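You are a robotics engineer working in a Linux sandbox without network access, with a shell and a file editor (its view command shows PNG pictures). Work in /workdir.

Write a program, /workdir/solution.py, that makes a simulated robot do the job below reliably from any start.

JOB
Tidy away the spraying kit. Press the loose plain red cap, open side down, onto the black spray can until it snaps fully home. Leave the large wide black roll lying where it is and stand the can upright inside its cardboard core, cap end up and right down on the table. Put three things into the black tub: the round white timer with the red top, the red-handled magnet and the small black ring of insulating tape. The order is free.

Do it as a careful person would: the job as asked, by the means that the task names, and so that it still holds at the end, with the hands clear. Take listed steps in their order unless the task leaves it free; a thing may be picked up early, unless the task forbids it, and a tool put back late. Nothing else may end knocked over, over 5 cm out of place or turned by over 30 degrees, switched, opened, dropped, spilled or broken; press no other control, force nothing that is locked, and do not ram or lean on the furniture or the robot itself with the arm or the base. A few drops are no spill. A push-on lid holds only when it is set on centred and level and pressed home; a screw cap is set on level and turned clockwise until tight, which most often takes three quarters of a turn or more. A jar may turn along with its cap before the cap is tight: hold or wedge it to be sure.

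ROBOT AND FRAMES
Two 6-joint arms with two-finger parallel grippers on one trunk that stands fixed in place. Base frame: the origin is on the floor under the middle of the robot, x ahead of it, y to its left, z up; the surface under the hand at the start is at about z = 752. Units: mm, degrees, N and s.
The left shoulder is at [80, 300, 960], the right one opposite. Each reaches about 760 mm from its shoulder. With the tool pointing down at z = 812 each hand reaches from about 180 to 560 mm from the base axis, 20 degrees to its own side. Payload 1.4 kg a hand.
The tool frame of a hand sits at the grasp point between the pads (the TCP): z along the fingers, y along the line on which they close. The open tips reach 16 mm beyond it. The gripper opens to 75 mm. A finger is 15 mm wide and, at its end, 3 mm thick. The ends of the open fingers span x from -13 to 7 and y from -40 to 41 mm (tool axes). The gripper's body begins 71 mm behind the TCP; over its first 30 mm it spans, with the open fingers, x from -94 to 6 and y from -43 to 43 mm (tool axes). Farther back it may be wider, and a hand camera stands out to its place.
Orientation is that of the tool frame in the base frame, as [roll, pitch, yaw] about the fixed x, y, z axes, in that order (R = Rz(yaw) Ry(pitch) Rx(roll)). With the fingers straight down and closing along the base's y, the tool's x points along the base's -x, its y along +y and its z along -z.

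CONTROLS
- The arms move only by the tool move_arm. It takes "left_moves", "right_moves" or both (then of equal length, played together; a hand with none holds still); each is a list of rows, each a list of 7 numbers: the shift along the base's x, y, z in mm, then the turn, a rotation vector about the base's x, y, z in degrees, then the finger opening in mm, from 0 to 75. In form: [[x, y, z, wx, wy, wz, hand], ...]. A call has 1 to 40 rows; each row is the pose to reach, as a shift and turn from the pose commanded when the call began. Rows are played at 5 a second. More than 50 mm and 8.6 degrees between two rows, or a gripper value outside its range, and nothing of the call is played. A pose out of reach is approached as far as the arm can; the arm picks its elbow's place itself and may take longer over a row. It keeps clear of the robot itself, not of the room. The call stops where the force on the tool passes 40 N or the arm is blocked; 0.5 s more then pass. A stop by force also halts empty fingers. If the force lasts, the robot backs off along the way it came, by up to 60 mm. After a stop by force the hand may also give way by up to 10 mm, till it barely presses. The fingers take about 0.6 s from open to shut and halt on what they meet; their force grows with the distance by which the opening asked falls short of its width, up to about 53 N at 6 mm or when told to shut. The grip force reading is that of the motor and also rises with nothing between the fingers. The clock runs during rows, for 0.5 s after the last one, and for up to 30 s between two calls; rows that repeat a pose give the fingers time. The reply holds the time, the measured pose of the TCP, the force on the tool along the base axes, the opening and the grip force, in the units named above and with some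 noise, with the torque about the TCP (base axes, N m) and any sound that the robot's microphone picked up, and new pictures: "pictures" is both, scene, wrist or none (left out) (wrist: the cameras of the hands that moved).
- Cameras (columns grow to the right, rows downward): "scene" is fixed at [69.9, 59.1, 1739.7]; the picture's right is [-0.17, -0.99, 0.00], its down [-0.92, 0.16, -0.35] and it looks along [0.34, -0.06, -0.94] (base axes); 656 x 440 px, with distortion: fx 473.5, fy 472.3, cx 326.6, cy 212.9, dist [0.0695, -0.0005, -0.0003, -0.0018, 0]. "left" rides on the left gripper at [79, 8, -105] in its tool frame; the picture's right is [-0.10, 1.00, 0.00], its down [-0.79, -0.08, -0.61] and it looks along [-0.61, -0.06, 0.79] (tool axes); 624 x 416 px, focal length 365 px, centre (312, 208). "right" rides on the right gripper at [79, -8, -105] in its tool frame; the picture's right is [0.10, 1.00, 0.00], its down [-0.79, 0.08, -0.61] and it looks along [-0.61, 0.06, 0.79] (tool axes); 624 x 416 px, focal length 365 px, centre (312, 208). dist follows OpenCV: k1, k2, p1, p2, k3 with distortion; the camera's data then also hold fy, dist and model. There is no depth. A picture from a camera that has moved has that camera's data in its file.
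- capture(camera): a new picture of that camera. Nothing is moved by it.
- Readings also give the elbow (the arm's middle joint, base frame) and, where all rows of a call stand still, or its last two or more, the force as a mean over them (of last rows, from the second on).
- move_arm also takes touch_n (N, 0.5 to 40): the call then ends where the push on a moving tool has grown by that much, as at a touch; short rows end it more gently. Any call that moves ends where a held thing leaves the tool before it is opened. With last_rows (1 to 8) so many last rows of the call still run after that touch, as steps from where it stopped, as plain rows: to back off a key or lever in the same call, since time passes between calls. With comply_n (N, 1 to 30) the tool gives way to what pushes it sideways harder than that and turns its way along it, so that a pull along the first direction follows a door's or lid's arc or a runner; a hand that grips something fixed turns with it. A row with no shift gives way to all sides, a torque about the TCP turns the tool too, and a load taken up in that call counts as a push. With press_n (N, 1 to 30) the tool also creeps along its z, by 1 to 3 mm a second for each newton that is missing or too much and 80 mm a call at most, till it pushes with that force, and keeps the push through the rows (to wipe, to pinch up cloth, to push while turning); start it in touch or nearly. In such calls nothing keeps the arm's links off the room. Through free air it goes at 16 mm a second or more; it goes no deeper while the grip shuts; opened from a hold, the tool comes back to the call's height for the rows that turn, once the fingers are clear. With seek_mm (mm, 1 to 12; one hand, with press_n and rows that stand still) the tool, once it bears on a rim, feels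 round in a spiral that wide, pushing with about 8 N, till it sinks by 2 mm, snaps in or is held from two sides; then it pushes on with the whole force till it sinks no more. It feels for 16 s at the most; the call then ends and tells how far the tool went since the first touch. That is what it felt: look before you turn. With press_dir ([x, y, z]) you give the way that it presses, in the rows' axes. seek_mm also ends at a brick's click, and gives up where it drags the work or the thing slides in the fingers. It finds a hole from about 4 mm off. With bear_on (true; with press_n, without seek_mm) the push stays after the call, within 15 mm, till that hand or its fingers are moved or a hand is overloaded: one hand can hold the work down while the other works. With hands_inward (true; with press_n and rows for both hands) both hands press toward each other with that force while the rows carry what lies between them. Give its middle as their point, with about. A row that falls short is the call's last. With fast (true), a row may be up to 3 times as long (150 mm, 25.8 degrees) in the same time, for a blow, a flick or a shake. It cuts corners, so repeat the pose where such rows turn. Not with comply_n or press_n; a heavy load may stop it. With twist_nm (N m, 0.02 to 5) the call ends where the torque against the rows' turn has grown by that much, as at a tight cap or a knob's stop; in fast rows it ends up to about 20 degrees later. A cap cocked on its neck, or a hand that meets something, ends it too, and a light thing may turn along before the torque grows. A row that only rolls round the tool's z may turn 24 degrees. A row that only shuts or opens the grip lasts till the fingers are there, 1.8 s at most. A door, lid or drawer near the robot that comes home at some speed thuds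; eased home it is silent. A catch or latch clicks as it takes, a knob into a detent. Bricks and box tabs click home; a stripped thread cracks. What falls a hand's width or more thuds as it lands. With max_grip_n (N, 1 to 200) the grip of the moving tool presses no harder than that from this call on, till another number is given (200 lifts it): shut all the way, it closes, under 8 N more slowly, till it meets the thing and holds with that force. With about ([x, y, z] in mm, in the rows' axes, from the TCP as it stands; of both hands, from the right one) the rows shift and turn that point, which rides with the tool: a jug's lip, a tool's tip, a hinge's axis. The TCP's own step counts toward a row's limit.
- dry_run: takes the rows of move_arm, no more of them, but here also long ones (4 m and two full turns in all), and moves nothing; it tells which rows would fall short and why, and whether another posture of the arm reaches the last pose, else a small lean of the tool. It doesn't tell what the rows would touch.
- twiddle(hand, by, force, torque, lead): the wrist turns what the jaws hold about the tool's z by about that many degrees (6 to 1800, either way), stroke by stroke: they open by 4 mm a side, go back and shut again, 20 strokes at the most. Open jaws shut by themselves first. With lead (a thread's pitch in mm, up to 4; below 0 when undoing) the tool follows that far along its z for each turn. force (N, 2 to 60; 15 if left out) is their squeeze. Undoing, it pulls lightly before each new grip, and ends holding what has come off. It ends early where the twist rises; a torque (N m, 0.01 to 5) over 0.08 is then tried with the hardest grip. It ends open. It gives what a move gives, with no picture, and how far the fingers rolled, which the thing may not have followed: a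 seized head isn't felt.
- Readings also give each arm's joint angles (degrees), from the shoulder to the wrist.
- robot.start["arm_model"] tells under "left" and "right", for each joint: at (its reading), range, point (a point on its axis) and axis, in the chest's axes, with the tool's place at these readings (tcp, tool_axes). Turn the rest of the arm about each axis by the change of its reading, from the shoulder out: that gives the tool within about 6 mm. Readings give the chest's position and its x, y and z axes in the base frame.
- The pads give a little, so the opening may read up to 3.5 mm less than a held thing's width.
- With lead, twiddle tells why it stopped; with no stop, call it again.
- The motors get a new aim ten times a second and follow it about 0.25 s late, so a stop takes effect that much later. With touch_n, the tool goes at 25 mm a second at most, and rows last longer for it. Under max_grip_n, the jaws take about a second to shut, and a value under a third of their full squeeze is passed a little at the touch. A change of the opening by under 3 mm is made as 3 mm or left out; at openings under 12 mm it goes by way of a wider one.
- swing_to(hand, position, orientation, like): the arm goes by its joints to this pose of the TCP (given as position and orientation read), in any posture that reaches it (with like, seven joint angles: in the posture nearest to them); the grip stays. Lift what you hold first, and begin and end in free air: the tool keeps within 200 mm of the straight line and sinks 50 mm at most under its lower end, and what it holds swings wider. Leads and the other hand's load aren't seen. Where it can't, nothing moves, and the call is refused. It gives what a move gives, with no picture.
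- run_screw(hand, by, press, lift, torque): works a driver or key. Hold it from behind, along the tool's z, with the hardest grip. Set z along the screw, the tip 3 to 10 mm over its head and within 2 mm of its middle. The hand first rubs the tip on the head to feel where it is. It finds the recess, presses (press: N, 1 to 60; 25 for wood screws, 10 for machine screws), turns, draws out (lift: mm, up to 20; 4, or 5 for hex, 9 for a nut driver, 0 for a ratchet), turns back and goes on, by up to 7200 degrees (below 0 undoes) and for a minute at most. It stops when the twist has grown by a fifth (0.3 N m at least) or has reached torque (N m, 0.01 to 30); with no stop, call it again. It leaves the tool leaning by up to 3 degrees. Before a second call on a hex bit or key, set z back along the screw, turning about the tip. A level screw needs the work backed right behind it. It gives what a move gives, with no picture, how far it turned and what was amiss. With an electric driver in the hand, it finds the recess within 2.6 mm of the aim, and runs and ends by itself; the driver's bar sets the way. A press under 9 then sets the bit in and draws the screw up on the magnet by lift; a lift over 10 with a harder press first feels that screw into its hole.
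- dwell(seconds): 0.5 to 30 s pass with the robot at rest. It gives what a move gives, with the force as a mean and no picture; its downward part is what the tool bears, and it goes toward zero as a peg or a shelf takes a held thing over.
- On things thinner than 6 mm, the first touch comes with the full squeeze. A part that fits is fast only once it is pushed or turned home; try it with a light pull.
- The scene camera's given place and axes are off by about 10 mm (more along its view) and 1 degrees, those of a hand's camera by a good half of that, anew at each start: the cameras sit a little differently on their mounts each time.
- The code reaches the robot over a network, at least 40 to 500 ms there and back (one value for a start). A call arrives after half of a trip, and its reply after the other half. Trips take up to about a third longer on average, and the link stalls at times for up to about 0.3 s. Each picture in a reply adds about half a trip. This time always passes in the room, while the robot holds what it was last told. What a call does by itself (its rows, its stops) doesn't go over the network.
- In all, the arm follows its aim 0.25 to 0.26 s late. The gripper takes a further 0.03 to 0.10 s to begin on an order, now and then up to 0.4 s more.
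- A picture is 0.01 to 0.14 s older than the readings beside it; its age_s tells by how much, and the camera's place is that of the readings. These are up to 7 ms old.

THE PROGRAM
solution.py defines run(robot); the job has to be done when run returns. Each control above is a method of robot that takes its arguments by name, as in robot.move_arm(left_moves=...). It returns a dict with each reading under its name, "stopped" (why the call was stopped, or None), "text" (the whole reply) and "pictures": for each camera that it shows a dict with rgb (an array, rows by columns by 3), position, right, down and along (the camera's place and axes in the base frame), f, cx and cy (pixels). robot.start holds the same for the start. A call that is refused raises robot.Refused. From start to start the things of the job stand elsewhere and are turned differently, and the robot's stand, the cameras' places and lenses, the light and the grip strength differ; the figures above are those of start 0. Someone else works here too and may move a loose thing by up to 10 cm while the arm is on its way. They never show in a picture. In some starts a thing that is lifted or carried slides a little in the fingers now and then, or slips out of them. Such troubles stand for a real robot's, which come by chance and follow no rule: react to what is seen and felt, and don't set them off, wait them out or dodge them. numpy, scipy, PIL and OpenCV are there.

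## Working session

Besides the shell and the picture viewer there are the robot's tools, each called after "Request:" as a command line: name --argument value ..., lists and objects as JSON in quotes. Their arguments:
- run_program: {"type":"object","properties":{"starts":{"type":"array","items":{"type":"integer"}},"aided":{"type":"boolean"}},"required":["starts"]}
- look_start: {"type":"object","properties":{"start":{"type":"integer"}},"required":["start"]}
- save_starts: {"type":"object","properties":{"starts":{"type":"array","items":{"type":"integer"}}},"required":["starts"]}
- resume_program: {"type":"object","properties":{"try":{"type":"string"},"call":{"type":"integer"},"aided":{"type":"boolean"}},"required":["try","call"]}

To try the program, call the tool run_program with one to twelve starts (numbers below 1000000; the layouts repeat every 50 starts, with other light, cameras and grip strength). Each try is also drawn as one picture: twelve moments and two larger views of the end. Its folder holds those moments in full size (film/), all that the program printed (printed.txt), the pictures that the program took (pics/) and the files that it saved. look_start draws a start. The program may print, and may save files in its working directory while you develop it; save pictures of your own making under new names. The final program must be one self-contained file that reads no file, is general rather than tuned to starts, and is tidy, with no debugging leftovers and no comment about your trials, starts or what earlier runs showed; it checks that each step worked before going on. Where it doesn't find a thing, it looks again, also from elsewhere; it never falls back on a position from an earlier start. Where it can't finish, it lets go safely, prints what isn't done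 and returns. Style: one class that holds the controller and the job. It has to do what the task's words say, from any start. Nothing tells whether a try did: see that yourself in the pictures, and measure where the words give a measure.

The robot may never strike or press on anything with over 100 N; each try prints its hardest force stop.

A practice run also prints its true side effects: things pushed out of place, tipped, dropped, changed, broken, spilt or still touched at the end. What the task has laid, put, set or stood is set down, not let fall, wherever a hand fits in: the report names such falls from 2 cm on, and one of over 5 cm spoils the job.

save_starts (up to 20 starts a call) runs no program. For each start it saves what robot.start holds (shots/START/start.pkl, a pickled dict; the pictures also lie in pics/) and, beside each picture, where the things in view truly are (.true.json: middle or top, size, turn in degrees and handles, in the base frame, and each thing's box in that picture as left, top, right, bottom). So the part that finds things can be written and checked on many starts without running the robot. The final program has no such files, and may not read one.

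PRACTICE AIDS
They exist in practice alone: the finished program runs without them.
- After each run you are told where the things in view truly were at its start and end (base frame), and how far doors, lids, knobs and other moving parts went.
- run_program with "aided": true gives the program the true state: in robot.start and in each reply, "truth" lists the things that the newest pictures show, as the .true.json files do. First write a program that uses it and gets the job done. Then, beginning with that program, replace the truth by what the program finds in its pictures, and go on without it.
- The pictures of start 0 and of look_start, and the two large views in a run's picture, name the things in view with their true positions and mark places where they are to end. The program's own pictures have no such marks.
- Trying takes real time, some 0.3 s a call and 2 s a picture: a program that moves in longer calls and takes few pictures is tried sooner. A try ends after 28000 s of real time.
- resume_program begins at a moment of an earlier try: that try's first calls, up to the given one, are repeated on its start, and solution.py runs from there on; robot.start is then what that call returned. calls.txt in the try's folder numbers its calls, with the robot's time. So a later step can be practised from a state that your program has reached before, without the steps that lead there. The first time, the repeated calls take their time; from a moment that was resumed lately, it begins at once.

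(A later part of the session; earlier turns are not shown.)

```bash
cd /workdir && sed -n 291,545p src/p2.py
```

```text
        still, wide, swung = (to_grip @ np.diag(spread) ** 2 @ to_grip.T
                              for spread in ((2, 1, 2, 0.7, 1, 1), (6, 1, 6, 1, 8, 3), (1.5, 0.7, 1.5, 0.3, 4, 0.3)))
        others = [(load.grip, wide)]
        if load.name == "can":  # It hangs plumb unless it was knocked.
            still = np.diag((0.7, 0.7, 1.5, 0.15, 0.15, 0.5)) ** 2
            others = [(pose(turn=(0, lean, 0)) @ load.grip, swung) for lean in (-10, 10, -20, 20)]
        slides = [(load.grip @ pose((0, 0, -slide)), still + np.diag((2, 0, 25, 0, 0, 0))) for slide in (8, 20, 32)]
        best = None
        for grip, covariance in [(load.grip, still)] + slides + others:
            fit = fit_outline(picture, edges_at, to_camera @ grip, covariance)
            best = fit if fit and (not best or fit.score > best.score + 0.1) else best
        self.trace("load", load.hand, load.name, edges_at.share, best, picture, edges_at, to_camera @ load.grip)
        if not best or best.score < 0.26:
            return False
        load.grip = inverse(to_camera) @ best.placed
        return load.name != "can" or bool((load.grasp.tool @ load.grip)[2, 2] > math.cos(math.radians(6)))

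    def search(self, picture, view, name, shape, rests, near=None):
        """The best places on the table, or on the bare cloth near a pose, for a thing of this shape in a picture."""
        camera, step = self.camera(view), 9 if name == "tub" else 5
        places = np.array(box(np.arange(40, 900, step), np.arange(-850, 850, step), [TABLE]))
        places = places[np.min([np.linalg.norm(places - arm_foot(hand), axis=1) for hand in SIDE], axis=0) < 900]
        pixels = project(picture, carry(inverse(camera), places + (0, 0, shape.height / 2)))
        places = places[((pixels > 0) & (pixels < picture.free.shape[::-1])).all(1)]
        for other in set(self.things) - {name} - ({"tub", "roll"} if name not in ("tub", "roll") else set()):
            places = places[np.linalg.norm(places - self.place_of(other)[:3, 3], axis=1) > 40]
        if near is not None and self.open_table is not None:
            places = places[(np.linalg.norm((places - near[:3, 3])[:, :2], axis=1) < 280) & (self.clutter_gap(places) > 0)]
        if not len(places):
            return []
        scores, choices = sweep(picture, camera, shape, rests, places)
        edges_at, found = self.edge_finder(picture, camera, name, shape), []
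        for _ in range(4):
            best = scores.argmax()
            rough = scores[best]
            scores[np.linalg.norm(places - places[best], axis=1) < 35] = 0
            placed = shifted(rests[choices[best]], places[best])
            up = np.abs(placed[2, :3])
            fit = fit_outline(picture, edges_at, inverse(camera) @ placed, np.diag([*(5 + 3 * up), *(1 + 5 * up)]) ** 2)
            if fit:
                found.append(Record(placed=placed, fit=fit, score=(rough + fit.strict * math.sqrt(edges_at.share)) / 2))
        self.trace("search", name, [(f.placed[:2, 3], round(f.score, 2)) for f in found])
        return sorted(found, key=lambda candidate: -candidate.score)

    def accept(self, view, name, shape, candidate):
        turn = parts(inverse(candidate.placed) @ self.camera(view) @ candidate.fit.placed)[3:]
        placed = candidate.placed @ pose(turn=turn * np.abs(candidate.placed[2, :3]))
        self.note(name, placed, loose=30, sunk=8 if name in LOOSE and self.in_tub(placed) else 0.5, shape=shape)
        self.sightings.append((view, self.things[name], candidate.fit))
        self.searches[name] = 0
        self.estimate()

    def trace(self, *args):
        pass

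    # ---------------------------------------------------------------------------------- moving

    def joints(self, hand):
        roll, pitch, yaw = self.readings[f"{hand}_orientation"]
        return solve_joints(hand, yawed(self.readings[f"{hand}_position"], yaw)
                            @ pose(turn=(0, pitch, 0)) @ pose(turn=(roll, 0, 0)))

    def tool(self, hand):
        return true_tool(hand, self.joints(hand), self.values[self.errors[hand]])

    def posture(self, hand, tool):
        return read_joints(hand, tool, self.values[self.errors[hand]])

    def send(self, hand, rows, **options):
        self.active = hand
        rows = [[float(number) for number in (*row, self.openings[hand])] for row in rows]
        reply = self.robot.move_arm(**{f"{hand}_moves": rows}, **options)
        self.readings.update(reply)
        self.snapped |= self.working_on == "cap" and "snap" in reply["text"].partition("heard:")[2]
        return reply

    def glide(self, hand, goal, pace=30, bear=None):
        """Moves the tool straight to a pose, and meanwhile takes up the force to bear; below zero it presses down.

        The joints are soft and stick, so each aim is led by what the force and the friction hold it back.
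        """
        def aim(joints, lead, force):
            return joint_frames(hand, joints + joint_stick(joints) * lead + joint_give(hand, joints) * force)[-1]

        start, before = self.tool(hand), self.borne[hand]
        bear = before if bear is None else bear
        count = max(step_count(start, goal, pace / 1.5, pace / 9), math.ceil(abs(bear - before) / 2)) + 1
        shares = np.arange(1, count + 1) / count
        steps = [(tamed(self.posture(hand, blend(start, goal, share))), before + share * (bear - before))
                 for share in shares ** 2 * (3 - 2 * shares)]
        for first in range(0, count, 32):
            joints, lead, force = self.joints(hand), self.leads[hand], self.borne[hand]
            frames = [aim(joints, lead, force)]
            for posture, force in steps[first:first + 32]:
                joints, lead = posture, np.clip(lead + (posture - joints) / 0.15, -1, 1)
                last, frame = frames[-1], aim(joints, lead, force)
                frames += [blend(last, frame, share) for share in np.linspace(0, 1, step_count(last, frame, 49, 8.4) + 1)[1:]]
            reply = self.send(hand, [[*(frame - frames[0])[:3, 3], *parts(frame @ inverse(frames[0]))[3:]]
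                                     for frame in frames[1:]])
            self.leads[hand], self.borne[hand] = (0 * lead, max(force, 0)) if reply["stopped"] else (lead, force)
            self.trace("glide", hand, goal, reply)
            self.check_grip(reply["stopped"])
            if reply["stopped"]:
                raise RuntimeError(f"the {hand} hand was {reply['stopped']}")

    def miss(self, hand, goal, rise=0.5):
        """How far the tool, or the foot of what it holds, is from a goal. Height counts by the share rise."""
        tool, point = self.tool(hand), self.load.grip[:3, 3] if self.load and self.load.name != "tub" else np.zeros(3)
        shift, turn = carry(goal, point) - carry(tool, point), parts(inverse(tool) @ goal)[3:]
        return np.linalg.norm([*shift * (1, 1, rise), *turn * (0.7, 0.7, 0.3)])

    def settle(self, hand, goal, within):
        """Corrects what is left over from a move."""
        for _ in range(6):
            miss = self.miss(hand, goal)
            if miss < within:
                break
            self.glide(hand, blend(self.tool(hand), goal, 0.75 if miss < 5 else 1), pace=15)

    def lower(self, hand, goal, within=2.5):
        """Goes down to a pose in steps, short ones while off the line, and tells how far above it the tool ends."""
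        patience, held_back = 8, 0
        for _ in range(25):
            above, off = self.tool(hand)[2, 3] - goal[2, 3], self.miss(hand, goal, rise=0) > within
            patience -= off
            step = raised(goal, max(0, above - (4 if off and patience > 0 else 16 if above < 70 else 30)))
            self.glide(hand, step, pace=20)
            short = self.tool(hand)[2, 3] - step[2, 3]
            held_back = max(0, held_back + short - 1.5)
            pushed = self.readings[f"{hand}_wrist_force"][2] + self.borne[hand] > 5.5
            if held_back > (3 if pushed else 13) or self.miss(hand, goal, rise=0) > 13:
                break
            if step[2, 3] == goal[2, 3] and short < 3.5:
                break
        return self.tool(hand)[2, 3] - goal[2, 3]

    def lift(self, hand, height):
        """Goes straight up, the first part in short steps."""
        start = self.tool(hand)
        for step in [step for step in (8, 22) if step < height - 5] + [height]:
            self.glide(hand, raised(start, step), pace=25)

    def set_fingers(self, hand, opening, force=200):
        if opening != self.openings[hand] or not opening:
            self.openings[hand] = opening
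            self.send(hand, np.zeros((2 if opening else 4, 6)), max_grip_n=force)

    def check_grip(self, stopped):
        load = self.load
        if load and ("left the tool" in (stopped or "")
                     or self.readings[f"{load.hand}_opening"] < load.width - max(2, 0.25 * load.width)):
            self.lose(load.name)
            self.load, self.borne[load.hand] = None, 0
            raise RuntimeError(f"the {load.name} has slipped from the fingers")

    # -------------------------------------------------------------------------------- planning

    def solids(self, without=()):
        """Shapes and inverse poses of the things that are to be kept clear of."""
        held = self.load and self.load.name
        solids = [(thing.shape, inverse(self.place_of(name))) for name, thing in self.things.items()
                  if name != held and name not in without]
        if "tub" in self.things and held != "tub" and "tub" not in without:
            solids += [(thing.shape, inverse(self.place_of("tub") @ thing.base)) for thing in self.stowed.values()]
        return solids

    def clutter_gap(self, points):
        cells = np.clip(((points[:, :2] - MAP_CORNER) / MAP_CELL).round().astype(int), 0, np.array(MAP_CELLS) - 1)
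        return np.hypot(self.open_table[cells[:, 0], cells[:, 1]], np.maximum(points[:, 2] - CLUTTER_TOP, 0))

    def room(self, hand, tool, balls, solids, wary=False):
        """The least gap between an arm, with these balls on its tool, and the table, the things and the stand."""
        _, _, elbow, wrist, *_ = joint_frames(hand, self.posture(hand, tool))
        points = np.vstack([carry(tool, balls[:, :3]), np.linspace(wrist[:3, 3], elbow[:3, 3], 9)[:6]])
        radii = np.append(balls[:, 3], (46, 42, 40, 40, 40, 40))
        gaps = points[:, 2] - TABLE - radii
        least = (gaps if wary else np.where(radii > 0, gaps, 3 * gaps)).min()
        least = min(least, (stand_gap(points) - radii).min() + 6 * wary)
        if self.open_table is not None:
            least = min(least, max((self.clutter_gap(points) - radii).min(), 0 if wary else 5))
        for shape, to_shape in solids:
            if np.linalg.norm(carry(to_shape, tool[:3, 3])[:2]) < shape.reach + 2.2 * shape.height + 100:
                least = min(least, (distance(shape, shape.shadow, carry(to_shape, points)) - radii).min())
        return least

    def balls(self, hand):
        """The balls of a hand as it is now, with what it holds."""
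        balls = hand_balls(hand, self.readings[f"{hand}_opening"], self.mounts[hand])
        if self.load and self.load.hand == hand:
            skin = carry(self.load.grip, self.things[self.load.name].shape.skin)
            balls = np.vstack([balls, np.column_stack([skin, np.zeros(len(skin))])])
        return balls

    def route(self, hand, goal):
        """Poses that lead to a goal: straight up, across as low as there is room for, and straight down."""
        start, balls, solids = self.tool(hand), self.balls(hand), self.solids()
        lifts = (0, 15, 30, 50, 75, 100, 130, 165, 200, 240)
        middle = blend(start, goal, 0.5)
        turn = yawed((0, 0, 0), bearing(hand, middle[:3, 3]))
        bends = [shifted(middle, carry(turn, np.array(offset)))
                 for offset in box((-140, -70, 0, 70, 140), (-100, 0, 100), (0, 50, 100, 160, 220))]
        poses = [raised(end, lift) for end in (start, goal) for lift in lifts] + bends
        ups, downs = range(len(lifts)), range(len(lifts), 2 * len(lifts))
        ways = list(itertools.product(ups, downs)) + list(itertools.product(ups, range(2 * len(lifts), len(poses)), downs))
        spots = [frame[:3, 3].tolist() for frame in poses]
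        ways.sort(key=lambda way: lifts[way[0]] + lifts[way[-1] - len(lifts)] + 30 * len(way)
                  + sum(math.dist(spots[a], spots[b]) for a, b in zip(way, way[1:])))
        known = {}

        def plain_room(frame):
            ease = 6 + 4 * joint_room(self.posture(hand, frame))
            return ease if ease < -30 else min(ease, self.room(hand, frame, balls, solids, wary=True))

        def pose_room(frame):
            # Near a cramped end, it is enough if the way gets no tighter.
            return plain_room(frame) + max([0] + [lack for end, lack in ends if apart(frame, end) < 130])

        def leg_room(a, b):
            if (a, b) not in known:
                count = step_count(poses[a], poses[b], 15, 5) if a != b else 0
                shares = sorted(np.linspace(0, 1, count + 1), key=lambda share: abs(share - 0.5))
                least = math.inf
                for share in shares:
                    least = min(least, pose_room(blend(poses[a], poses[b], share)))
                    if least < 6:
                        break
                known[a, b] = least
            return known[a, b]

        ends = [(end, 9 - plain_room(end)) for end in (start, goal)]
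        for margin in (22, 12, 6) if hand in self.calibrated else (45, 25):
            for way in ways:
                if (all(leg_room(a, a) >= margin for a in way)
                        and all(leg_room(a, b) >= margin for a, b in zip(way, way[1:]))):
                    return [poses[a] for a in way if a not in (0, len(lifts))] + [goal]
        return None

    def travel(self, hand, goal):
        poses = self.route(hand, goal)
        if not poses:
            raise RuntimeError(f"the {hand} hand finds no free way")
        for frame in poses:
            self.glide(hand, frame, pace=36 if self.load else 46)

    def park(self, hand, swing=0):
        """Draws an arm back and up, out of the scene camera's way."""
        foot = yawed(arm_foot(hand), -SIDE[hand] * swing)
        goal = foot @ leaning((195, 0, 100), 0, 22)
        if apart(self.tool(hand), goal) > 40:
            self.travel(hand, goal)
        if not (self.load and self.load.hand == hand):
            self.set_fingers(hand, 75)
```

```bash
cd /workdir && sed -n 1,330p src/p3.py
```

```text
    def reach(self, hand, grasp, position, opening, lift, solids, memo):
        """The best heading for a grasp of a thing at this position, with a score; None if there is none."""
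        key = (hand, grasp.tool.tobytes(), position.tobytes(), opening)
        if key not in memo:
            if (hand, opening) not in memo:
                memo[hand, opening] = hand_balls(hand, opening, self.mounts[hand])
            best = None
            for swing in sorted(range(-96, 97, 12), key=abs):
                if best and best.score >= AMPLE - 0.05 * abs(swing) - best.strain:
                    break
                heading = bearing(hand, position) + swing
                tool = yawed(position, heading) @ grasp.tool
                ease = joint_room(self.posture(hand, tool))
                ease = ease > 5 and min(ease, joint_room(self.posture(hand, raised(tool, lift))))
                gap = ease > 5 and self.room(hand, tool, memo[hand, opening], solids)
                if gap >= 3:
                    strain = 0.25 * max(0, 22 - ease)
                    score = min(gap, AMPLE) - 0.05 * abs(swing) - strain
                    if not best or score > best.score:
                        best = Record(heading=heading, score=score, gap=gap, strain=strain * (swing == 0))
            memo[key] = best
        return memo[key]

    def plan_move(self, name, source, spots, solids, memo, held=None):
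        """The best hand, grasp and headings for carrying a thing from source, or from nowhere, to one of the spots."""
        best, held = None, held or self.load
        ways = [(held.grasp, held.hand)] if held else itertools.product(grasps(name), SIDE)
        for grasp, hand in ways if spots else ():
            if best and best.score >= AMPLE - grasp.cost - spots[0].cost:
                break
            take = Record(score=AMPLE) if source is None else self.reach(hand, grasp, source, grasp.take, grasp.lift, solids, memo)
            for spot in spots if take else ():
                if best and best.score >= take.score - grasp.cost - spot.cost:
                    break
                highest = spot.position + (0, 0, spot.slack)
                leave = self.reach(hand, grasp, highest, grasp.leave, spot.lift - spot.slack, solids, memo)
                score = leave and min(take.score, leave.score) - grasp.cost - spot.cost
                if leave and (not best or score > best.score):
                    best = Record(name=name, hand=hand, grasp=grasp, source=source, take=take, spot=spot,
                                  leave=leave, score=score)
        return best

    def spot_on(self, host, offset, lift, cost=0.0, slack=0):
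        """A place to put a thing, tied to the thing that is to carry it. The hand may let go slack mm above it."""
        offset = np.array(offset, float)
        return Record(host=host, offset=offset, lift=lift, cost=cost, slack=slack, rest=pose(),
                      position=carry(self.place_of(host), offset) if host else offset)

    def goal_spots(self, name):
        """Where a thing is to end, best first."""
        if name == "cap":
            return [self.spot_on("can", (0, 0, CAP_SEAT), 50)]
        if name == "can":
            return [self.spot_on("roll", (0, 0, 0), 75)]
        inside = {other: thing.base[:3, 3] for other, thing in self.stowed.items()}
        radius, spots = SHAPES[name].radius, []
        if name != "tape" and "tape" in inside:
            top = inside["tape"] + (0, 0, SHAPES["tape"].height)
            offsets = [(top + (x, y, 0), math.hypot(x, y) / 3 + 6 * (name == "magnet"))
                       for x, y, _ in box((-6, 0, 6), (-6, 0, 6), (0,))]
        else:
            offsets = []
        # The floor holds two of the things with ease, so the timer goes onto the flat ring.
        for x, y, z in box(range(-48, 49, 8), range(-16, 17, 8), (TUB_FLOOR,)):
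            if inside or abs(x) >= (40 if name == "magnet" else 16):
                offsets.append((np.array([x, y, z]), 6 * (name == "timer")))
        for offset, cost in offsets:
            gaps = [73 - abs(offset[0]) - radius, 46 - abs(offset[1]) - radius]
            gaps += [math.dist(offset[:2], place[:2]) - radius - SHAPES[other].radius for other, place in inside.items()
                     if place[2] + SHAPES[other].height > offset[2] + 5]
            if min(gaps) > 1:
                spots += [self.spot_on("tub", offset, 98 - offset[2], cost + max(0, 11 - min(gaps)) + extra, slack)
                          for slack, extra in ((8, 0), (28, 22))]
        return sorted(spots, key=lambda spot: spot.cost)

    def first_spots(self):
        """The spots for the magnet in the empty tub, rated also by the room that they leave for the ring."""
        spots = self.goal_spots("magnet")
        for end in (-1, 1):
            self.stowed["magnet"] = Record(shape=SHAPES["magnet"], base=pose((42 * end, 0, TUB_FLOOR)))
            ring = self.plan_move("tape", None, self.goal_spots("tape"), self.solids(LOOSE), {})
            del self.stowed["magnet"]
            for spot in spots:
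                spot.cost += (spot.offset[0] * end > 0) * (1.5 * max(0, 7 - ring.score) if ring else 30)
        return sorted(spots, key=lambda spot: spot.cost)

    def can_take(self, name, position, solids):
        """Whether some hand has room to take a thing from this position."""
        memo = {}
        ways = (self.reach(hand, grasp, position, grasp.take, grasp.lift, solids, memo) for grasp in grasps(name) for hand in SIDE)
        return any(way and way.score > 5 for way in ways)

    def table_spots(self, name, solids):
        """Free places on the cloth for putting a thing down meanwhile, the roomiest first."""
        places = self.spare_spots
        gaps = self.clutter_gap(places)
        for shape, to_shape in solids:
            gaps = np.minimum(gaps, distance(shape, shape.shadow, carry(to_shape, places)))
        gaps, spots = gaps - SHAPES[name].radius, []
        for i in np.argsort(-gaps):
            if gaps[i] > 12 and all(math.dist(places[i], spot.position) > 45 for spot in spots):
                spots.append(self.spot_on(None, places[i], 30, 0.1 * max(0, 45 - gaps[i])))
        return spots

    def plan(self, name):
        """The next move for a thing: to its goal, or to a place on the table from where that goes better."""
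        solids, memo = self.solids([name]), {}
        goals = self.first_spots() if name == "magnet" and not self.stowed else self.goal_spots(name)
        if not self.plan_move(name, None, goals, solids, memo):
            return None
        source = self.place_of(name)[:3, 3]
        best = self.plan_move(name, source, goals, solids, memo)
        if self.relays[name] < 3 and not (best and best.score > AMPLE - 6):
            for spot in self.table_spots(name, solids):
                first = self.plan_move(name, source, [spot], solids, memo)
                second = first and self.plan_move(name, spot.position, goals, solids, memo)
                if second:
                    detour = math.dist(source, spot.position) + math.dist(spot.position, second.spot.position)
                    first.score = min(first.score + 2, second.score) - 2 - 0.003 * detour - 3 * self.relays[name]
                    best = first if not best or first.score > best.score else best
        return best

    def rate_hold(self, way, placed, solids):
        """How well a hand and grasp suit a thing that lies just so; False if they don't."""
        tool = placed @ way.grasp.tool
        ease = min(joint_room(self.posture(way.hand, raised(tool, lift))) for lift in (0, way.grasp.lift))
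        gap = ease > 5 and self.room(way.hand, tool, hand_balls(way.hand, way.grasp.take, self.mounts[way.hand]), solids)
        return gap >= 3 and 10 + min(gap, AMPLE) - 0.25 * max(0, 22 - ease) - way.grasp.cost

    def plan_righting(self, name):
        """A move that stands a fallen thing on the table again, or first lays it the way round that this needs."""
        solids, memo = self.solids([name]), {}
        spots = self.table_spots(name, solids)[:6]
        ways = [Record(grasp=grasp, hand=hand) for grasp in side_grasps(name) for hand in SIDE]
        uprights = [plan for way in ways if (plan := self.plan_move(name, None, spots, solids, memo, way))]

        def standing_up(placed):
            return best_of(amended(plan, score=plan.score + rating)
                           for plan in uprights if (rating := self.rate_hold(plan, placed, solids)))

        best = standing_up(self.place_of(name))
        if best or self.relays[name] > 5:
            return best
        takes = [(way, rating) for way in ways if (rating := self.rate_hold(way, self.place_of(name), solids))]
        plans = []
        for spot, rest in itertools.product(spots, side_rests(self.things[name].shape)):
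            end = shifted(rest, spot.position)
            skin = carry(end, self.things[name].shape.skin)
            clear = all(distance(shape, shape.shadow, carry(to_shape, skin)).min() > AMPLE for shape, to_shape in solids)
            then = takes and clear and self.clutter_gap(skin).min() > AMPLE and standing_up(end)
            plans += [amended(way, name=name, spot=amended(spot, rest=rest), leave=Record(heading=0),
                              score=then.score + min(take, leave) - spot.cost)
                      for way, take in takes if then and (leave := self.rate_hold(way, end, solids))]
        return best_of(plans)

    def lane_gaps(self, lane, name, placed):
        """The gaps between a thing and the balls that the tub and the hand sweep in a slide."""
        shape = self.things[name].shape
        return distance(shape, shape.shadow, carry(inverse(placed), lane[..., :3])) - lane[..., 3]

    def movable(self):
        return [name for name in (*LOOSE, "cap", "can")
                if name in self.things and is_upright(self.place_of(name)) and not self.is_done(name)]

    def is_stuck(self, name):
        return not self.can_take(name, self.place_of(name)[:3, 3], self.solids([name]))

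    def plan_slide(self, ends, homeward=False):
        """The best hand, pinch and end for sliding the tub, of these ends with their costs."""
        tub, movable = self.place_of("tub"), self.movable()
        solids, fixed = self.solids(movable), self.solids([*movable, "tub"])
        skin = np.column_stack([SHAPES["tub"].skin, np.zeros(len(SHAPES["tub"].skin))])
        plans, stuck = [], set(filter(self.is_stuck, movable))
        for hand in SIDE if ends else ():
            balls, options, chosen = hand_balls(hand, 28, self.mounts[hand]), [], []
            farthest = max([tub] + [end for end, _ in ends], key=lambda end: math.dist(end[:3, 3], arm_foot(hand)))
            for pinch in pinches():
                ease = joint_room(self.posture(hand, farthest @ pinch.tool))
                gap = ease > 3 and self.room(hand, tub @ pinch.tool, balls, solids)
                if gap > 3:
                    options.append((min(gap, 8) - pinch.cost - 0.3 * max(0, 22 - ease), pinch))
            for score, pinch in sorted(options, key=lambda option: -option[0]):
                if len(chosen) < 8 and all(apart(pinch.tool, other.tool) > 15 for other in chosen):
                    chosen.append(pinch)
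                    swept = np.vstack([skin, np.column_stack([carry(pinch.tool, balls[:, :3]), balls[:, 3]])])
                    plans += [self.judge_slide(hand, pinch, end, swept, fixed, score - cost, homeward) for end, cost in ends]
        return best_of(plan for plan in plans if plan and stuck.isdisjoint(plan.blockers))

    def judge_slide(self, hand, pinch, end, swept, fixed, score, homeward):
        """Rates one way of sliding the tub; None if it is out of reach or something is in the way for good.

        Nothing may get much nearer than it is at the outset, or than it was at the tub's own place.
        """
        tub, skin = self.place_of("tub"), len(SHAPES["tub"].skin)
        frames = [blend(tub, end, share) for share in np.linspace(0, 1, step_count(tub, end, 20, 5) + 1)]
        if min(joint_room(self.posture(hand, frame @ pinch.tool)) for frame in frames) < 3:
            return None
        lane = np.array([np.column_stack([carry(frame, swept[:, :3]), swept[:, 3]]) for frame in frames])
        gaps = [self.clutter_gap(lane.reshape(-1, 4)).reshape(len(frames), -1) + 8]
        gaps += [distance(shape, shape.shadow, carry(to_shape, lane[..., :3])) for shape, to_shape in fixed]
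        gaps = np.minimum((np.array(gaps) - swept[:, 3]).min(2), AMPLE)
        squeeze = (np.minimum(gaps[:, 0], gaps[:, -1] if homeward else AMPLE) - gaps.min(1)).max()
        if squeeze > 7:
            return None
        near = {name: self.lane_gaps(lane, name, self.place_of(name)) for name in self.movable()}
        blockers = [name for name, gaps in near.items()
                    if gaps[:, skin:].min() < AMPLE or gaps.min() < min(AMPLE, gaps[0, :skin].min() - 2)]
        return Record(name="tub", hand=hand, grasp=pinch, end=end, lane=lane, blockers=blockers,
                      score=score - 0.5 * squeeze - 3 * len(blockers))

    def plan_fetch(self):
        """A slide that brings the tub near enough for a hand to reach its floor."""
        tub, ends = self.place_of("tub"), []
        for hand, swing, (span, cost) in itertools.product(SIDE, range(-12, 13, 2), FETCH_SPANS):
            heading = yawed((*arm_foot(hand)[:2], TABLE), bearing(hand, tub[:3, 3]) + swing)
            end = shifted(tub, carry(heading, np.array([span, 0, 0])) - tub[:3, 3])
            if span < span_to(tub) - 12:
                ends.append((end, cost + apart(tub, end) / 25 + 3 * (apart(tub, end) > TUB_HOME - 5)))
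        return self.plan_slide(sorted(ends, key=lambda entry: entry[1])[:45])

    def plan_shift(self, name):
        """A slide that takes the tub away from a thing that can't be taken beside it."""
        tub, source, solids = self.place_of("tub"), self.place_of(name)[:3, 3], self.solids([name, "tub"])
        if not self.is_stuck(name) or not self.can_take(name, source, solids):
            return None
        ends = [shifted(tub, yawed((0, 0, 0), heading)[:3, 0] * length)
                for length, heading in itertools.product((30, 55, 85), range(0, 360, 30))]
        return self.plan_slide([(end, apart(tub, end) / 25 + max(0, span_to(end) - 580) / 6) for end in ends
                                if self.can_take(name, source, solids + [(SHAPES["tub"], inverse(end))])])

    def plan_return(self):
        """A slide that takes the tub back to where it stood, or nearly."""
        tub, home = self.place_of("tub"), self.tub_home
        ends = [(shifted(home, (tub - home)[:3, 3] * short / apart(tub, home)), short / 4) for short in (10, 22, 33)]
        return best_of(self.plan_slide([end], homeward=True) for end in ends)

    def plan_clearing(self, slide):
        """A move that takes a thing out of the way of a slide, or from where it can't be taken afterwards."""
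        for name in sorted(self.movable(), key=lambda name: name not in slide.blockers):
            solids, source = self.solids([name]), self.place_of(name)[:3, 3]
            later = self.solids([name, "tub"]) + [(SHAPES["tub"], inverse(slide.end))]
            if name not in slide.blockers and (name not in LOOSE or self.can_take(name, source, later)):
                continue
            spots = [spot for spot in self.table_spots(name, solids)
                     if self.lane_gaps(slide.lane, name, pose(spot.position)).min() > 28
                     and self.can_take(name, spot.position, later)]
            if (name == "can" and self.snapped and "roll" in self.things
                    and self.lane_gaps(slide.lane, name, self.place_of("roll")).min() > AMPLE):
                spots = self.goal_spots(name) + [amended(spot, cost=spot.cost + 6) for spot in spots]
            plan = self.relays[name] < 5 and self.plan_move(name, source, spots, solids, {})
            if plan:
                return plan
        return None

    def viewpoint(self, hand, name, near):
        """A pose close to near from which the hand's camera sees most of a thing."""
        picture = amended(self.newest[hand][0])
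        self.mask_hand(picture, hand)
        balls, solids, best = self.balls(hand), self.solids(), (0, None)
        places = {other: self.place_of(other) for other in self.things}
        turn = yawed((0, 0, 0), yaw_of(near))
        offsets = box((80, 40, 0, -40, -80, -130, -190, -250, -310), (0, -60, 60, -130, 130), (0, 30, 60, 110))
        for offset in sorted(offsets, key=np.linalg.norm):
            tool, cost = shifted(near, carry(turn, np.array(offset))), np.linalg.norm(offset) / 700
            if best[0] < 1 - cost and joint_room(self.posture(hand, tool)) > 4 and self.room(hand, tool, balls, solids, True) > 22:
                if self.load:
                    places[self.load.name] = tool @ self.load.grip
                camera = tool @ self.mounts[hand]
                edges_at = self.edge_finder(picture, camera, name, self.things[name].shape, places)
                edges_at(inverse(camera) @ places[name])
                best = max(best, (edges_at.share - cost, tool), key=lambda entry: entry[0])
        return best[1]

    # ------------------------------------------------------------------------------- surveying

    def missing(self):
        return [name for name in NAMES if name not in {**self.things, **self.stowed} and not (name == "cap" and self.capped)]

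    def find_missing(self, picture, view):
        """Searches a picture for the things whose place isn't known."""
        for name in self.missing():
            shape = SHAPES["capped can" if name == "can" and self.capped else name]
            yaws = yaw_of(self.lost.get(name, pose())) + np.arange(-84, 90, 12) if name == "tub" else [0]
            rests = [yawed((0, 0, 0), yaw) for yaw in yaws]
            found = self.search(picture, view, name, SHAPES["whole can"] if shape is SHAPES["can"] else shape, rests)
            if name in self.lost and name in SIDE_HOLDS and shape is not SHAPES["can"]:
                lying = self.search(picture, view, name, shape, side_rests(shape), near=self.lost[name])[:1]
                if lying and lying[0].score > max([SURE[name]] + [candidate.score + 0.05 for candidate in found]):
                    found = lying
            if name == "cap" and "timer" in self.missing():
                found = self.sort_red_discs(picture, view, found)
            unsorted = name == "timer" and "cap" in self.missing() and not self.searches["cap"]
            if found and not unsorted and found[0].score > SURE[name] - 0.04 * min(2, self.searches[name]):
                self.accept(view, name, shape, found[0])
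            elif view.source == "scene":
                self.hunches[name] = [candidate.placed for candidate in found[:3]]

    def sort_red_discs(self, picture, view, found):
        """Of the cap and the timer's top, the cap is the wider one and is red down to the table."""
        discs = [disc for disc in self.search(picture, view, "timer", SHAPES["timer"], [pose()]) if disc.score > 0.5]
        pairs = [(cap, disc) for cap in found for disc in discs if apart(cap.placed, disc.placed) < 30]
        if len(discs) < 2:
            return []
        pairs.sort(key=lambda pair: pair[1].score - pair[0].score - 2 * pair[1].fit.swell)
        return [cap for cap, _ in pairs]

    def map_clutter(self, picture, view):
        """Marks what else is on the table, and the bare cloth between the things of the job."""
        to_camera = inverse(self.camera(view))
        known = ~picture.free
        for name, thing in self.things.items():
            known |= cover(picture, carry(to_camera @ self.place_of(name), thing.shape.skin), picture.focal[0] / 70)
        grey = cv2.GaussianBlur(picture.rgb.mean(2), (0, 0), 1)
        slope = np.hypot(cv2.Sobel(grey, -1, 1, 0), cv2.Sobel(grey, -1, 0, 1)) / 8
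        rough = ((slope > 0.045 * (grey + 0.3)) | (grey < 0.3) | picture.layers[RED][1]) & ~known
        cells = np.array(box(*map(range, MAP_CELLS), (0,))) * MAP_CELL + (*MAP_CORNER, TABLE)
        pixels = project(picture, carry(to_camera, cells)).reshape(*MAP_CELLS, 2)
        clutter = look_up(rough.astype(np.float32), pixels) > 0.4
        self.open_table = cv2.distanceTransform((~clutter).astype(np.uint8), cv2.DIST_L2, 5) * MAP_CELL
        hull = cv2.convexHull(np.array([self.place_of(name)[:2, 3] for name in self.things], np.float32))
        cells = cells.reshape(*MAP_CELLS, 3)[::3, ::3][in_view(picture, pixels)[::3, ::3]]
        self.spare_spots = cells[[cv2.pointPolygonTest(hull, tuple(cell[:2]), True) > -25 for cell in cells]]
        self.trace("map", clutter)

    def in_tub(self, placed):
        return "tub" in self.things and (np.abs(carry(inverse(self.place_of("tub")), placed[:3, 3])[:2]) < (80, 52)).all()

    def can_put_right(self, name):
        """Whether a thing that has dropped into the tub can be taken up again and set down properly."""
```

```bash
cd /workdir && sed -n 331,670p src/p3.py
```

```text
        return (not self.load and name in self.things and is_upright(self.place_of(name)) and 0 < self.mishaps[name] < 4
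                and self.plan(name))

    def survey(self):
        """Draws the arms back and brings the places of all things up to date."""
        for swings in ((0, 0), (40, 0), (0, 40), (0, -45)):
            for hand, swing in zip(SIDE, swings):
                self.park(hand, swing)
            for name, seen in self.look("scene").items():
                if seen is False:
                    self.lose(name)
            self.find_missing(*self.newest["scene"])
            if self.load or all(self.searches[name] > 1 for name in self.missing()):
                break
        else:
            self.look_around()
        self.searches.update(self.missing())
        if "can" in self.missing() and not self.snapped:
            self.capped = False
        for name in set(LOOSE) & set(self.lost) - {*self.stowed, self.load and self.load.name}:
            placed = self.place_of(name) if name in self.things else self.lost[name]
            if self.in_tub(placed) and not self.can_put_right(name):
                self.stow(name, pose((*placed[:2, 3], min(placed[2, 3], TABLE + 22))))
        if self.open_table is None and len(self.things) > 2:
            self.map_clutter(*self.newest["scene"])
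        for hand in SIDE:
            self.park(hand)

    def look_around(self):
        """Searches with the hands' cameras for what is missing: where it was last, where it may be, then all over."""
        places = [(name, self.lost[name]) for name in self.lost]
        places += [(name, placed) for name, hunches in self.hunches.items() for placed in hunches]
        places += sorted(((None, self.place_of(name)) for name in self.things), key=lambda entry: entry[1][1, 3])
        for name, placed in places + [(None, pose(arm_foot(hand) + (400, 0, 0))) for hand in SIDE]:
            if name in self.missing() or not name and self.missing():
                hand, other = sorted(SIDE, key=lambda hand: math.dist(placed[:3, 3], arm_foot(hand)))
                self.park(other)
                if self.overlook(hand, placed[:3, 3]):
                    self.find_missing(*self.take_view(hand, shrink=2))

    def overlook(self, hand, target, swing=0, tilt=0, nearest=100):
        """Looks at a place on the table from high above. False if the arm has no pose for that."""
        heading = yawed((*target[:2], TABLE), bearing(hand, target) + swing)
        farthest = math.dist(target[:2], arm_foot(hand)[:2]) - 195
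        for back, lean in itertools.product(range(nearest, 450, 40), range(tilt, 40, 5)):
            tool = heading @ leaning((-min(back, farthest), 0, 270), 0, lean)
            if joint_room(self.posture(hand, tool)) > 8 and (tool[0, 3] > 180 or SIDE[hand] * tool[1, 3] > 300):
                self.travel(hand, tool)
                self.look(hand)
                return True
        return False

    def calibrate(self, hand, targets):
        """Looks at the things from a few poses, which tells how the arm's readings are off."""
        if hand in self.calibrated:
            return
        self.overlook(hand, np.mean(targets, axis=0))
        self.overlook(hand, targets[0], 25, 15, 110)
        self.overlook(hand, targets[-1], -25, 5, 70)
        if sum(view.source == hand for view, _, _ in self.sightings) < 3:
            raise RuntimeError(f"the {hand} camera shows too little")
        self.calibrated.add(hand)

    # -------------------------------------------------------------------------------- handling

    def confirm(self, hand, name, thorough=True):
        """Makes sure that a thing is still there; where the hand's camera can't tell, by the scene camera."""
        self.note(name, self.place_of(name), loose=3, sunk=self.things[name].sunk)
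        seen = self.look(hand)
        if seen[name] is None and thorough and self.mishaps[self.working_on] < 3:
            seen[name] = self.look("scene")[name]
        self.alarms[name] += seen[name] is False
        if seen[name] is False and self.alarms[name] < 4:
            raise RuntimeError(f"the {name} is no longer where it was")
        return seen

    def inspect(self, hand, name, near):
        """Looks at a thing from a place where it shows well."""
        tool = self.viewpoint(hand, name, near)
        if tool is not None:
            self.travel(hand, tool)
        self.confirm(hand, name)

    def grip(self, hand, name, grasp, held):
        """Closes the fingers on a thing. held() gives the thing's pose, turned as the grasp needs it."""
        hover = raised(held() @ grasp.tool, grasp.lift)
        if self.room(hand, hover, self.balls(hand), self.solids()) < AMPLE:
            self.set_fingers(hand, grasp.take)
        self.travel(hand, hover)
        if not self.confirm(hand, name, thorough=False)[name]:
            self.inspect(hand, name, hover)
            self.travel(hand, hover)
        self.set_fingers(hand, grasp.take)
        self.settle(hand, raised(held() @ grasp.tool, grasp.lift), 4)
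        if self.lower(hand, raised(held() @ grasp.tool, 2)) > 7:
            raise RuntimeError(f"the {hand} hand met something on its way down to the {name}")
        self.confirm(hand, name, thorough=False)
        self.settle(hand, held() @ grasp.tool, 2.2)
        self.set_fingers(hand, 0, SQUEEZE[name])
        width = self.readings[f"{hand}_opening"]
        if not -6 < width - grasp.width < 7:
            raise RuntimeError(f"the fingers closed to {width:.0f} mm on the {name}")
        grip = inverse(self.tool(hand)) @ held()
        grip[1, 3] = inverse(grasp.tool)[1, 3]
        self.load = Record(hand=hand, name=name, grasp=grasp, grip=grip, width=width, shaky=False)

    def let_go(self, placed, lift, loose=3):
        """Opens the fingers, takes the thing to stand there, and lifts them clear."""
        load, self.load = self.load, None
        self.borne[load.hand] = 0
        self.note(load.name, placed, loose, sunk=0.5 if placed[2, 3] < TABLE + 1 else 3)
        self.set_fingers(load.hand, load.grasp.leave)
        clear = placed[2, 3] + self.things[load.name].shape.height + 35 - self.tool(load.hand)[2, 3]
        self.lift(load.hand, max(clear, lift))

    def set_down(self):
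        """Lowers what is held, by feel, onto the table below and lets go of it."""
        hand, name = self.load.hand, self.load.name
        height = carry(self.place_of(name), self.things[name].shape.skin)[:, 2].min() - TABLE
        self.lower(hand, raised(self.tool(hand), -height - 1), within=6)
        self.glide(hand, self.tool(hand), bear=0)
        self.let_go(pose((*self.place_of(name)[:2, 3], TABLE)), 30, loose=6)

    def take(self, plan):
        """Grips a thing and lifts it a little. If it doesn't sit as it should, it is put back."""
        hand, name = plan.hand, plan.name

        def held():
            placed = self.place_of(name)
            return yawed(placed[:3, 3], plan.take.heading) if is_upright(placed) else placed

        self.grip(hand, name, plan.grasp, held)
        start, grip, upright = self.tool(hand), self.load.grip, is_upright(self.place_of(name))
        if WEIGHT[name] > 1:
            self.glide(hand, raised(start, 2), bear=WEIGHT[name])
        self.glide(hand, raised(start, 30), pace=15, bear=WEIGHT[name])
        slid = self.look(hand)[name] is False or apart(grip, self.load.grip) > 14
        if slid and upright and self.mishaps[name] < 3:
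            self.set_down()
            raise RuntimeError(f"the {name} has slid in the fingers")

    def carry_out(self, plan):
        """Takes a thing, unless it is held already, and sets it down at its spot."""
        self.trace("plan", plan)
        hand, name, spot = plan.hand, plan.name, plan.spot
        self.relays[name] += spot.host is None
        if not self.load:
            self.take(plan)

        def meant():
            position = carry(self.place_of(spot.host), spot.offset) if spot.host else spot.position
            return yawed(position, plan.leave.heading) @ spot.rest

        def goal(height=0):
            grip = self.load.grip.copy()
            if name in LOOSE:  # These settle by themselves if they have tilted a little.
                grip[:3, :3] = plan.grasp.tool[:3, :3].T
            return raised(meant(), height) @ inverse(grip)

        if spot.host:
            self.inspect(hand, spot.host, goal(spot.lift))
        self.travel(hand, goal(spot.lift))
        seen = self.confirm(hand, spot.host) if spot.host else self.look(hand)
        if spot.host and seen[name] is False and self.mishaps[name] < 3:
            self.load.shaky = True
            raise RuntimeError(f"the {name} has slid in the fingers")
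        self.settle(hand, goal(spot.lift), 4)
        balls, solids = hand_balls(hand, plan.grasp.leave, self.mounts[hand]), self.solids()
        shorts = [short for short in range(-1, spot.slack + 3, 3)
                  if self.room(hand, goal(short), balls, solids) > 2 and joint_room(self.posture(hand, goal(short))) > 0]
        short = 3 if spot.host == "can" else min(shorts, default=spot.slack + 2)
        above = short + self.lower(hand, goal(short), within=2 if spot.host in ("can", "roll") else 3)
        if above > max(14, short + 6) and not self.load.shaky:
            self.load.shaky = name == "can" or self.mishaps[name] % 2 == 1
            raise RuntimeError(f"the {name} met something on its way down")
        if spot.host == "can":
            self.set_fingers(hand, 0, 24)
            self.press(hand)
        elif WEIGHT[name] > 1:
            self.glide(hand, self.tool(hand), bear=0)
        self.let_go(shifted(meant(), (self.place_of(name) - meant())[:3, 3] * (1, 1, 0)), spot.lift)
        if self.look(hand)[name] is False and spot.host != "can":
            self.lose(name)
        elif spot.host == "tub":
            self.stow(name, self.place_of(name))
        elif spot.host == "can":
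            self.capped = True
            del self.things["cap"]
            self.note("can", self.place_of("can"), loose=3, shape=SHAPES["capped can"])

    def stow(self, name, placed):
        """From now on a thing goes with the tub."""
        self.things.pop(name, None)
        self.stowed[name] = Record(shape=SHAPES[name], base=inverse(self.place_of("tub")) @ placed)

    def press(self, hand):
        """Presses straight down, harder and harder until the cap is heard to snap, and eases off again."""
        seat = self.tool(hand)
        for force in (9, 15, 20, 25, 30, 34):
            if self.snapped or self.miss(hand, seat, rise=0) > 8:
                break
            self.glide(hand, raised(seat, self.tool(hand)[2, 3] - seat[2, 3]), bear=-force)
        self.glide(hand, raised(seat, self.tool(hand)[2, 3] - seat[2, 3]), bear=0)

    def push_cap(self):
        """Presses the cap home from above with the shut fingers."""
        self.mishaps["cap"] += 1
        self.working_on = "cap"
        grasp = Record(tool=leaning((-1, 0, CAP_SEAT + 51 + 17), 0, 12))
        solids, position = self.solids(["can"]), self.place_of("can")[:3, 3]
        ways = [(self.reach(hand, grasp, position, 24, 30, solids, {}), hand) for hand in SIDE]
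        ways = [(way.score + 5 * (hand in self.calibrated), way.heading, hand) for way, hand in ways if way]
        if not ways:
            raise RuntimeError("no hand can press on the cap")
        _, heading, hand = max(ways)
        self.calibrate(hand, [position])
        self.travel(hand, raised(yawed(position, heading) @ grasp.tool, 35))
        self.confirm(hand, "can")
        self.set_fingers(hand, 24)
        self.lower(hand, raised(yawed(self.place_of("can")[:3, 3], heading) @ grasp.tool, 4))
        self.press(hand)
        self.lift(hand, 40)

    def slide(self, plan):
        """Slides the tub by its rim."""
        self.trace("slide", plan)
        hand, pinch = plan.hand, plan.grasp
        self.relays["tub"] += 1
        self.grip(hand, "tub", pinch, lambda: self.place_of("tub"))
        if self.tub_home is None:
            self.tub_home = self.place_of("tub")
        start, end = self.tool(hand), raised(plan.end @ inverse(self.load.grip), 2)
        for share in np.linspace(0, 1, step_count(start, end, 20, 5) + 1)[1:]:
            self.glide(hand, blend(start, end, share), pace=12)
        self.settle(hand, end, 4)
        self.put_tub_down()
        self.confirm(hand, "tub", thorough=False)

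    def put_tub_down(self):
        placed = self.place_of("tub")
        self.let_go(yawed((*placed[:2, 3], TABLE), yaw_of(placed)), 40, loose=6)

    # ------------------------------------------------------------------------------------- job

    def is_done(self, name):
        if name == "cap":
            return self.capped and self.snapped
        if name == "can":
            roll = self.place_of("roll") if "roll" in self.things else self.lost.get("roll")
            return self.capped and name in self.things and roll is not None and apart(self.place_of(name), roll) < 12
        if name == "tub":
            return self.tub_home is None or name in self.things and apart(self.place_of(name), self.tub_home) < TUB_HOME
        return name in self.stowed

    def plan_for(self, name):
        """The next move toward getting a thing where it is to end; None if there is none."""
        if not is_upright(self.place_of(name)):
            return self.plan_righting(name)
        direct, slide = name != "tub" and self.plan(name), None
        if name == "tub":
            slide = self.plan_return()
        elif "tub" in self.things and self.relays["tub"] < 6:
            if name in LOOSE and span_to(self.place_of("tub")) > TUB_FAR:
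                slide = self.plan_fetch()
            if not slide and (not direct or direct.score < -8):
                slide = self.plan_shift(name) or name in LOOSE and self.plan_fetch()
        return slide and (self.plan_clearing(slide) or not slide.blockers and slide) or direct

    def next_step(self):
        """Does one move of the job. False if there is none that can be done."""
        if self.load:
            name, solids = self.load.name, self.solids()
            ready = not self.load.shaky and self.mishaps[name] < 8 and HOSTS[name] in self.things and (name != "can" or self.snapped)
            plan = ready and self.plan_move(name, None, self.goal_spots(name), solids, {})
            plan = plan or self.plan_move(name, None, self.table_spots(name, solids), solids, {})
            if plan:
                self.carry_out(plan)
            return bool(plan)
        if self.capped and not self.snapped and self.mishaps["cap"] < 6 and "can" in self.movable():
            self.push_cap()
            return True
        for name, host in HOSTS.items():
            if self.is_done(name) or not {name, host} <= set(self.things) or name == "can" and not self.snapped:
                continue
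            plan = self.mishaps[name] < 8 and self.plan_for(name)
            if not plan:
                continue
            self.working_on = plan.name
            if plan.hand not in self.calibrated:
                self.calibrate(plan.hand, [self.place_of(plan.name)[:3, 3], self.place_of(host)[:3, 3]])
                hand, plan = plan.hand, self.plan_for(name)
                if not plan or plan.hand != hand:
                    return True
            if plan.name == "tub":
                self.slide(plan)
            else:
                self.carry_out(plan)
            return True
        return False

    def back_off(self):
        """After a mishap, lets go of what isn't properly held and lifts the hand clear."""
        hand = self.active
        if self.load and self.load.name == "tub":
            self.put_tub_down()
        elif not self.load and self.openings[hand] == 0:
            self.set_fingers(hand, min(75, self.readings[f"{hand}_opening"] + 14))
        for height in (90, 60, 30):
            if joint_room(self.posture(hand, raised(self.tool(hand), height))) > 1:
                self.lift(hand, height)
                break

    def run(self):
        troubled = False
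        for _ in range(40):
            try:
                if troubled:
                    self.back_off()
                troubled = False
                self.survey()
                if not self.next_step() and all(self.searches[name] > 2 for name in self.missing()):
                    break
            except (RuntimeError, self.robot.Refused) as trouble:
                print(f"{trouble}; looking again")
                self.trace("TROUBLE", trouble)
                self.mishaps[self.working_on] += 1
                troubled = True
                if self.mishaps[self.working_on] > 10:
                    break
        with contextlib.suppress(RuntimeError, self.robot.Refused):
            if self.load:
                self.set_down()
        print("not done:", [name for name in HOSTS if not self.is_done(name)])


def run(robot):
    Job(robot).run()
```

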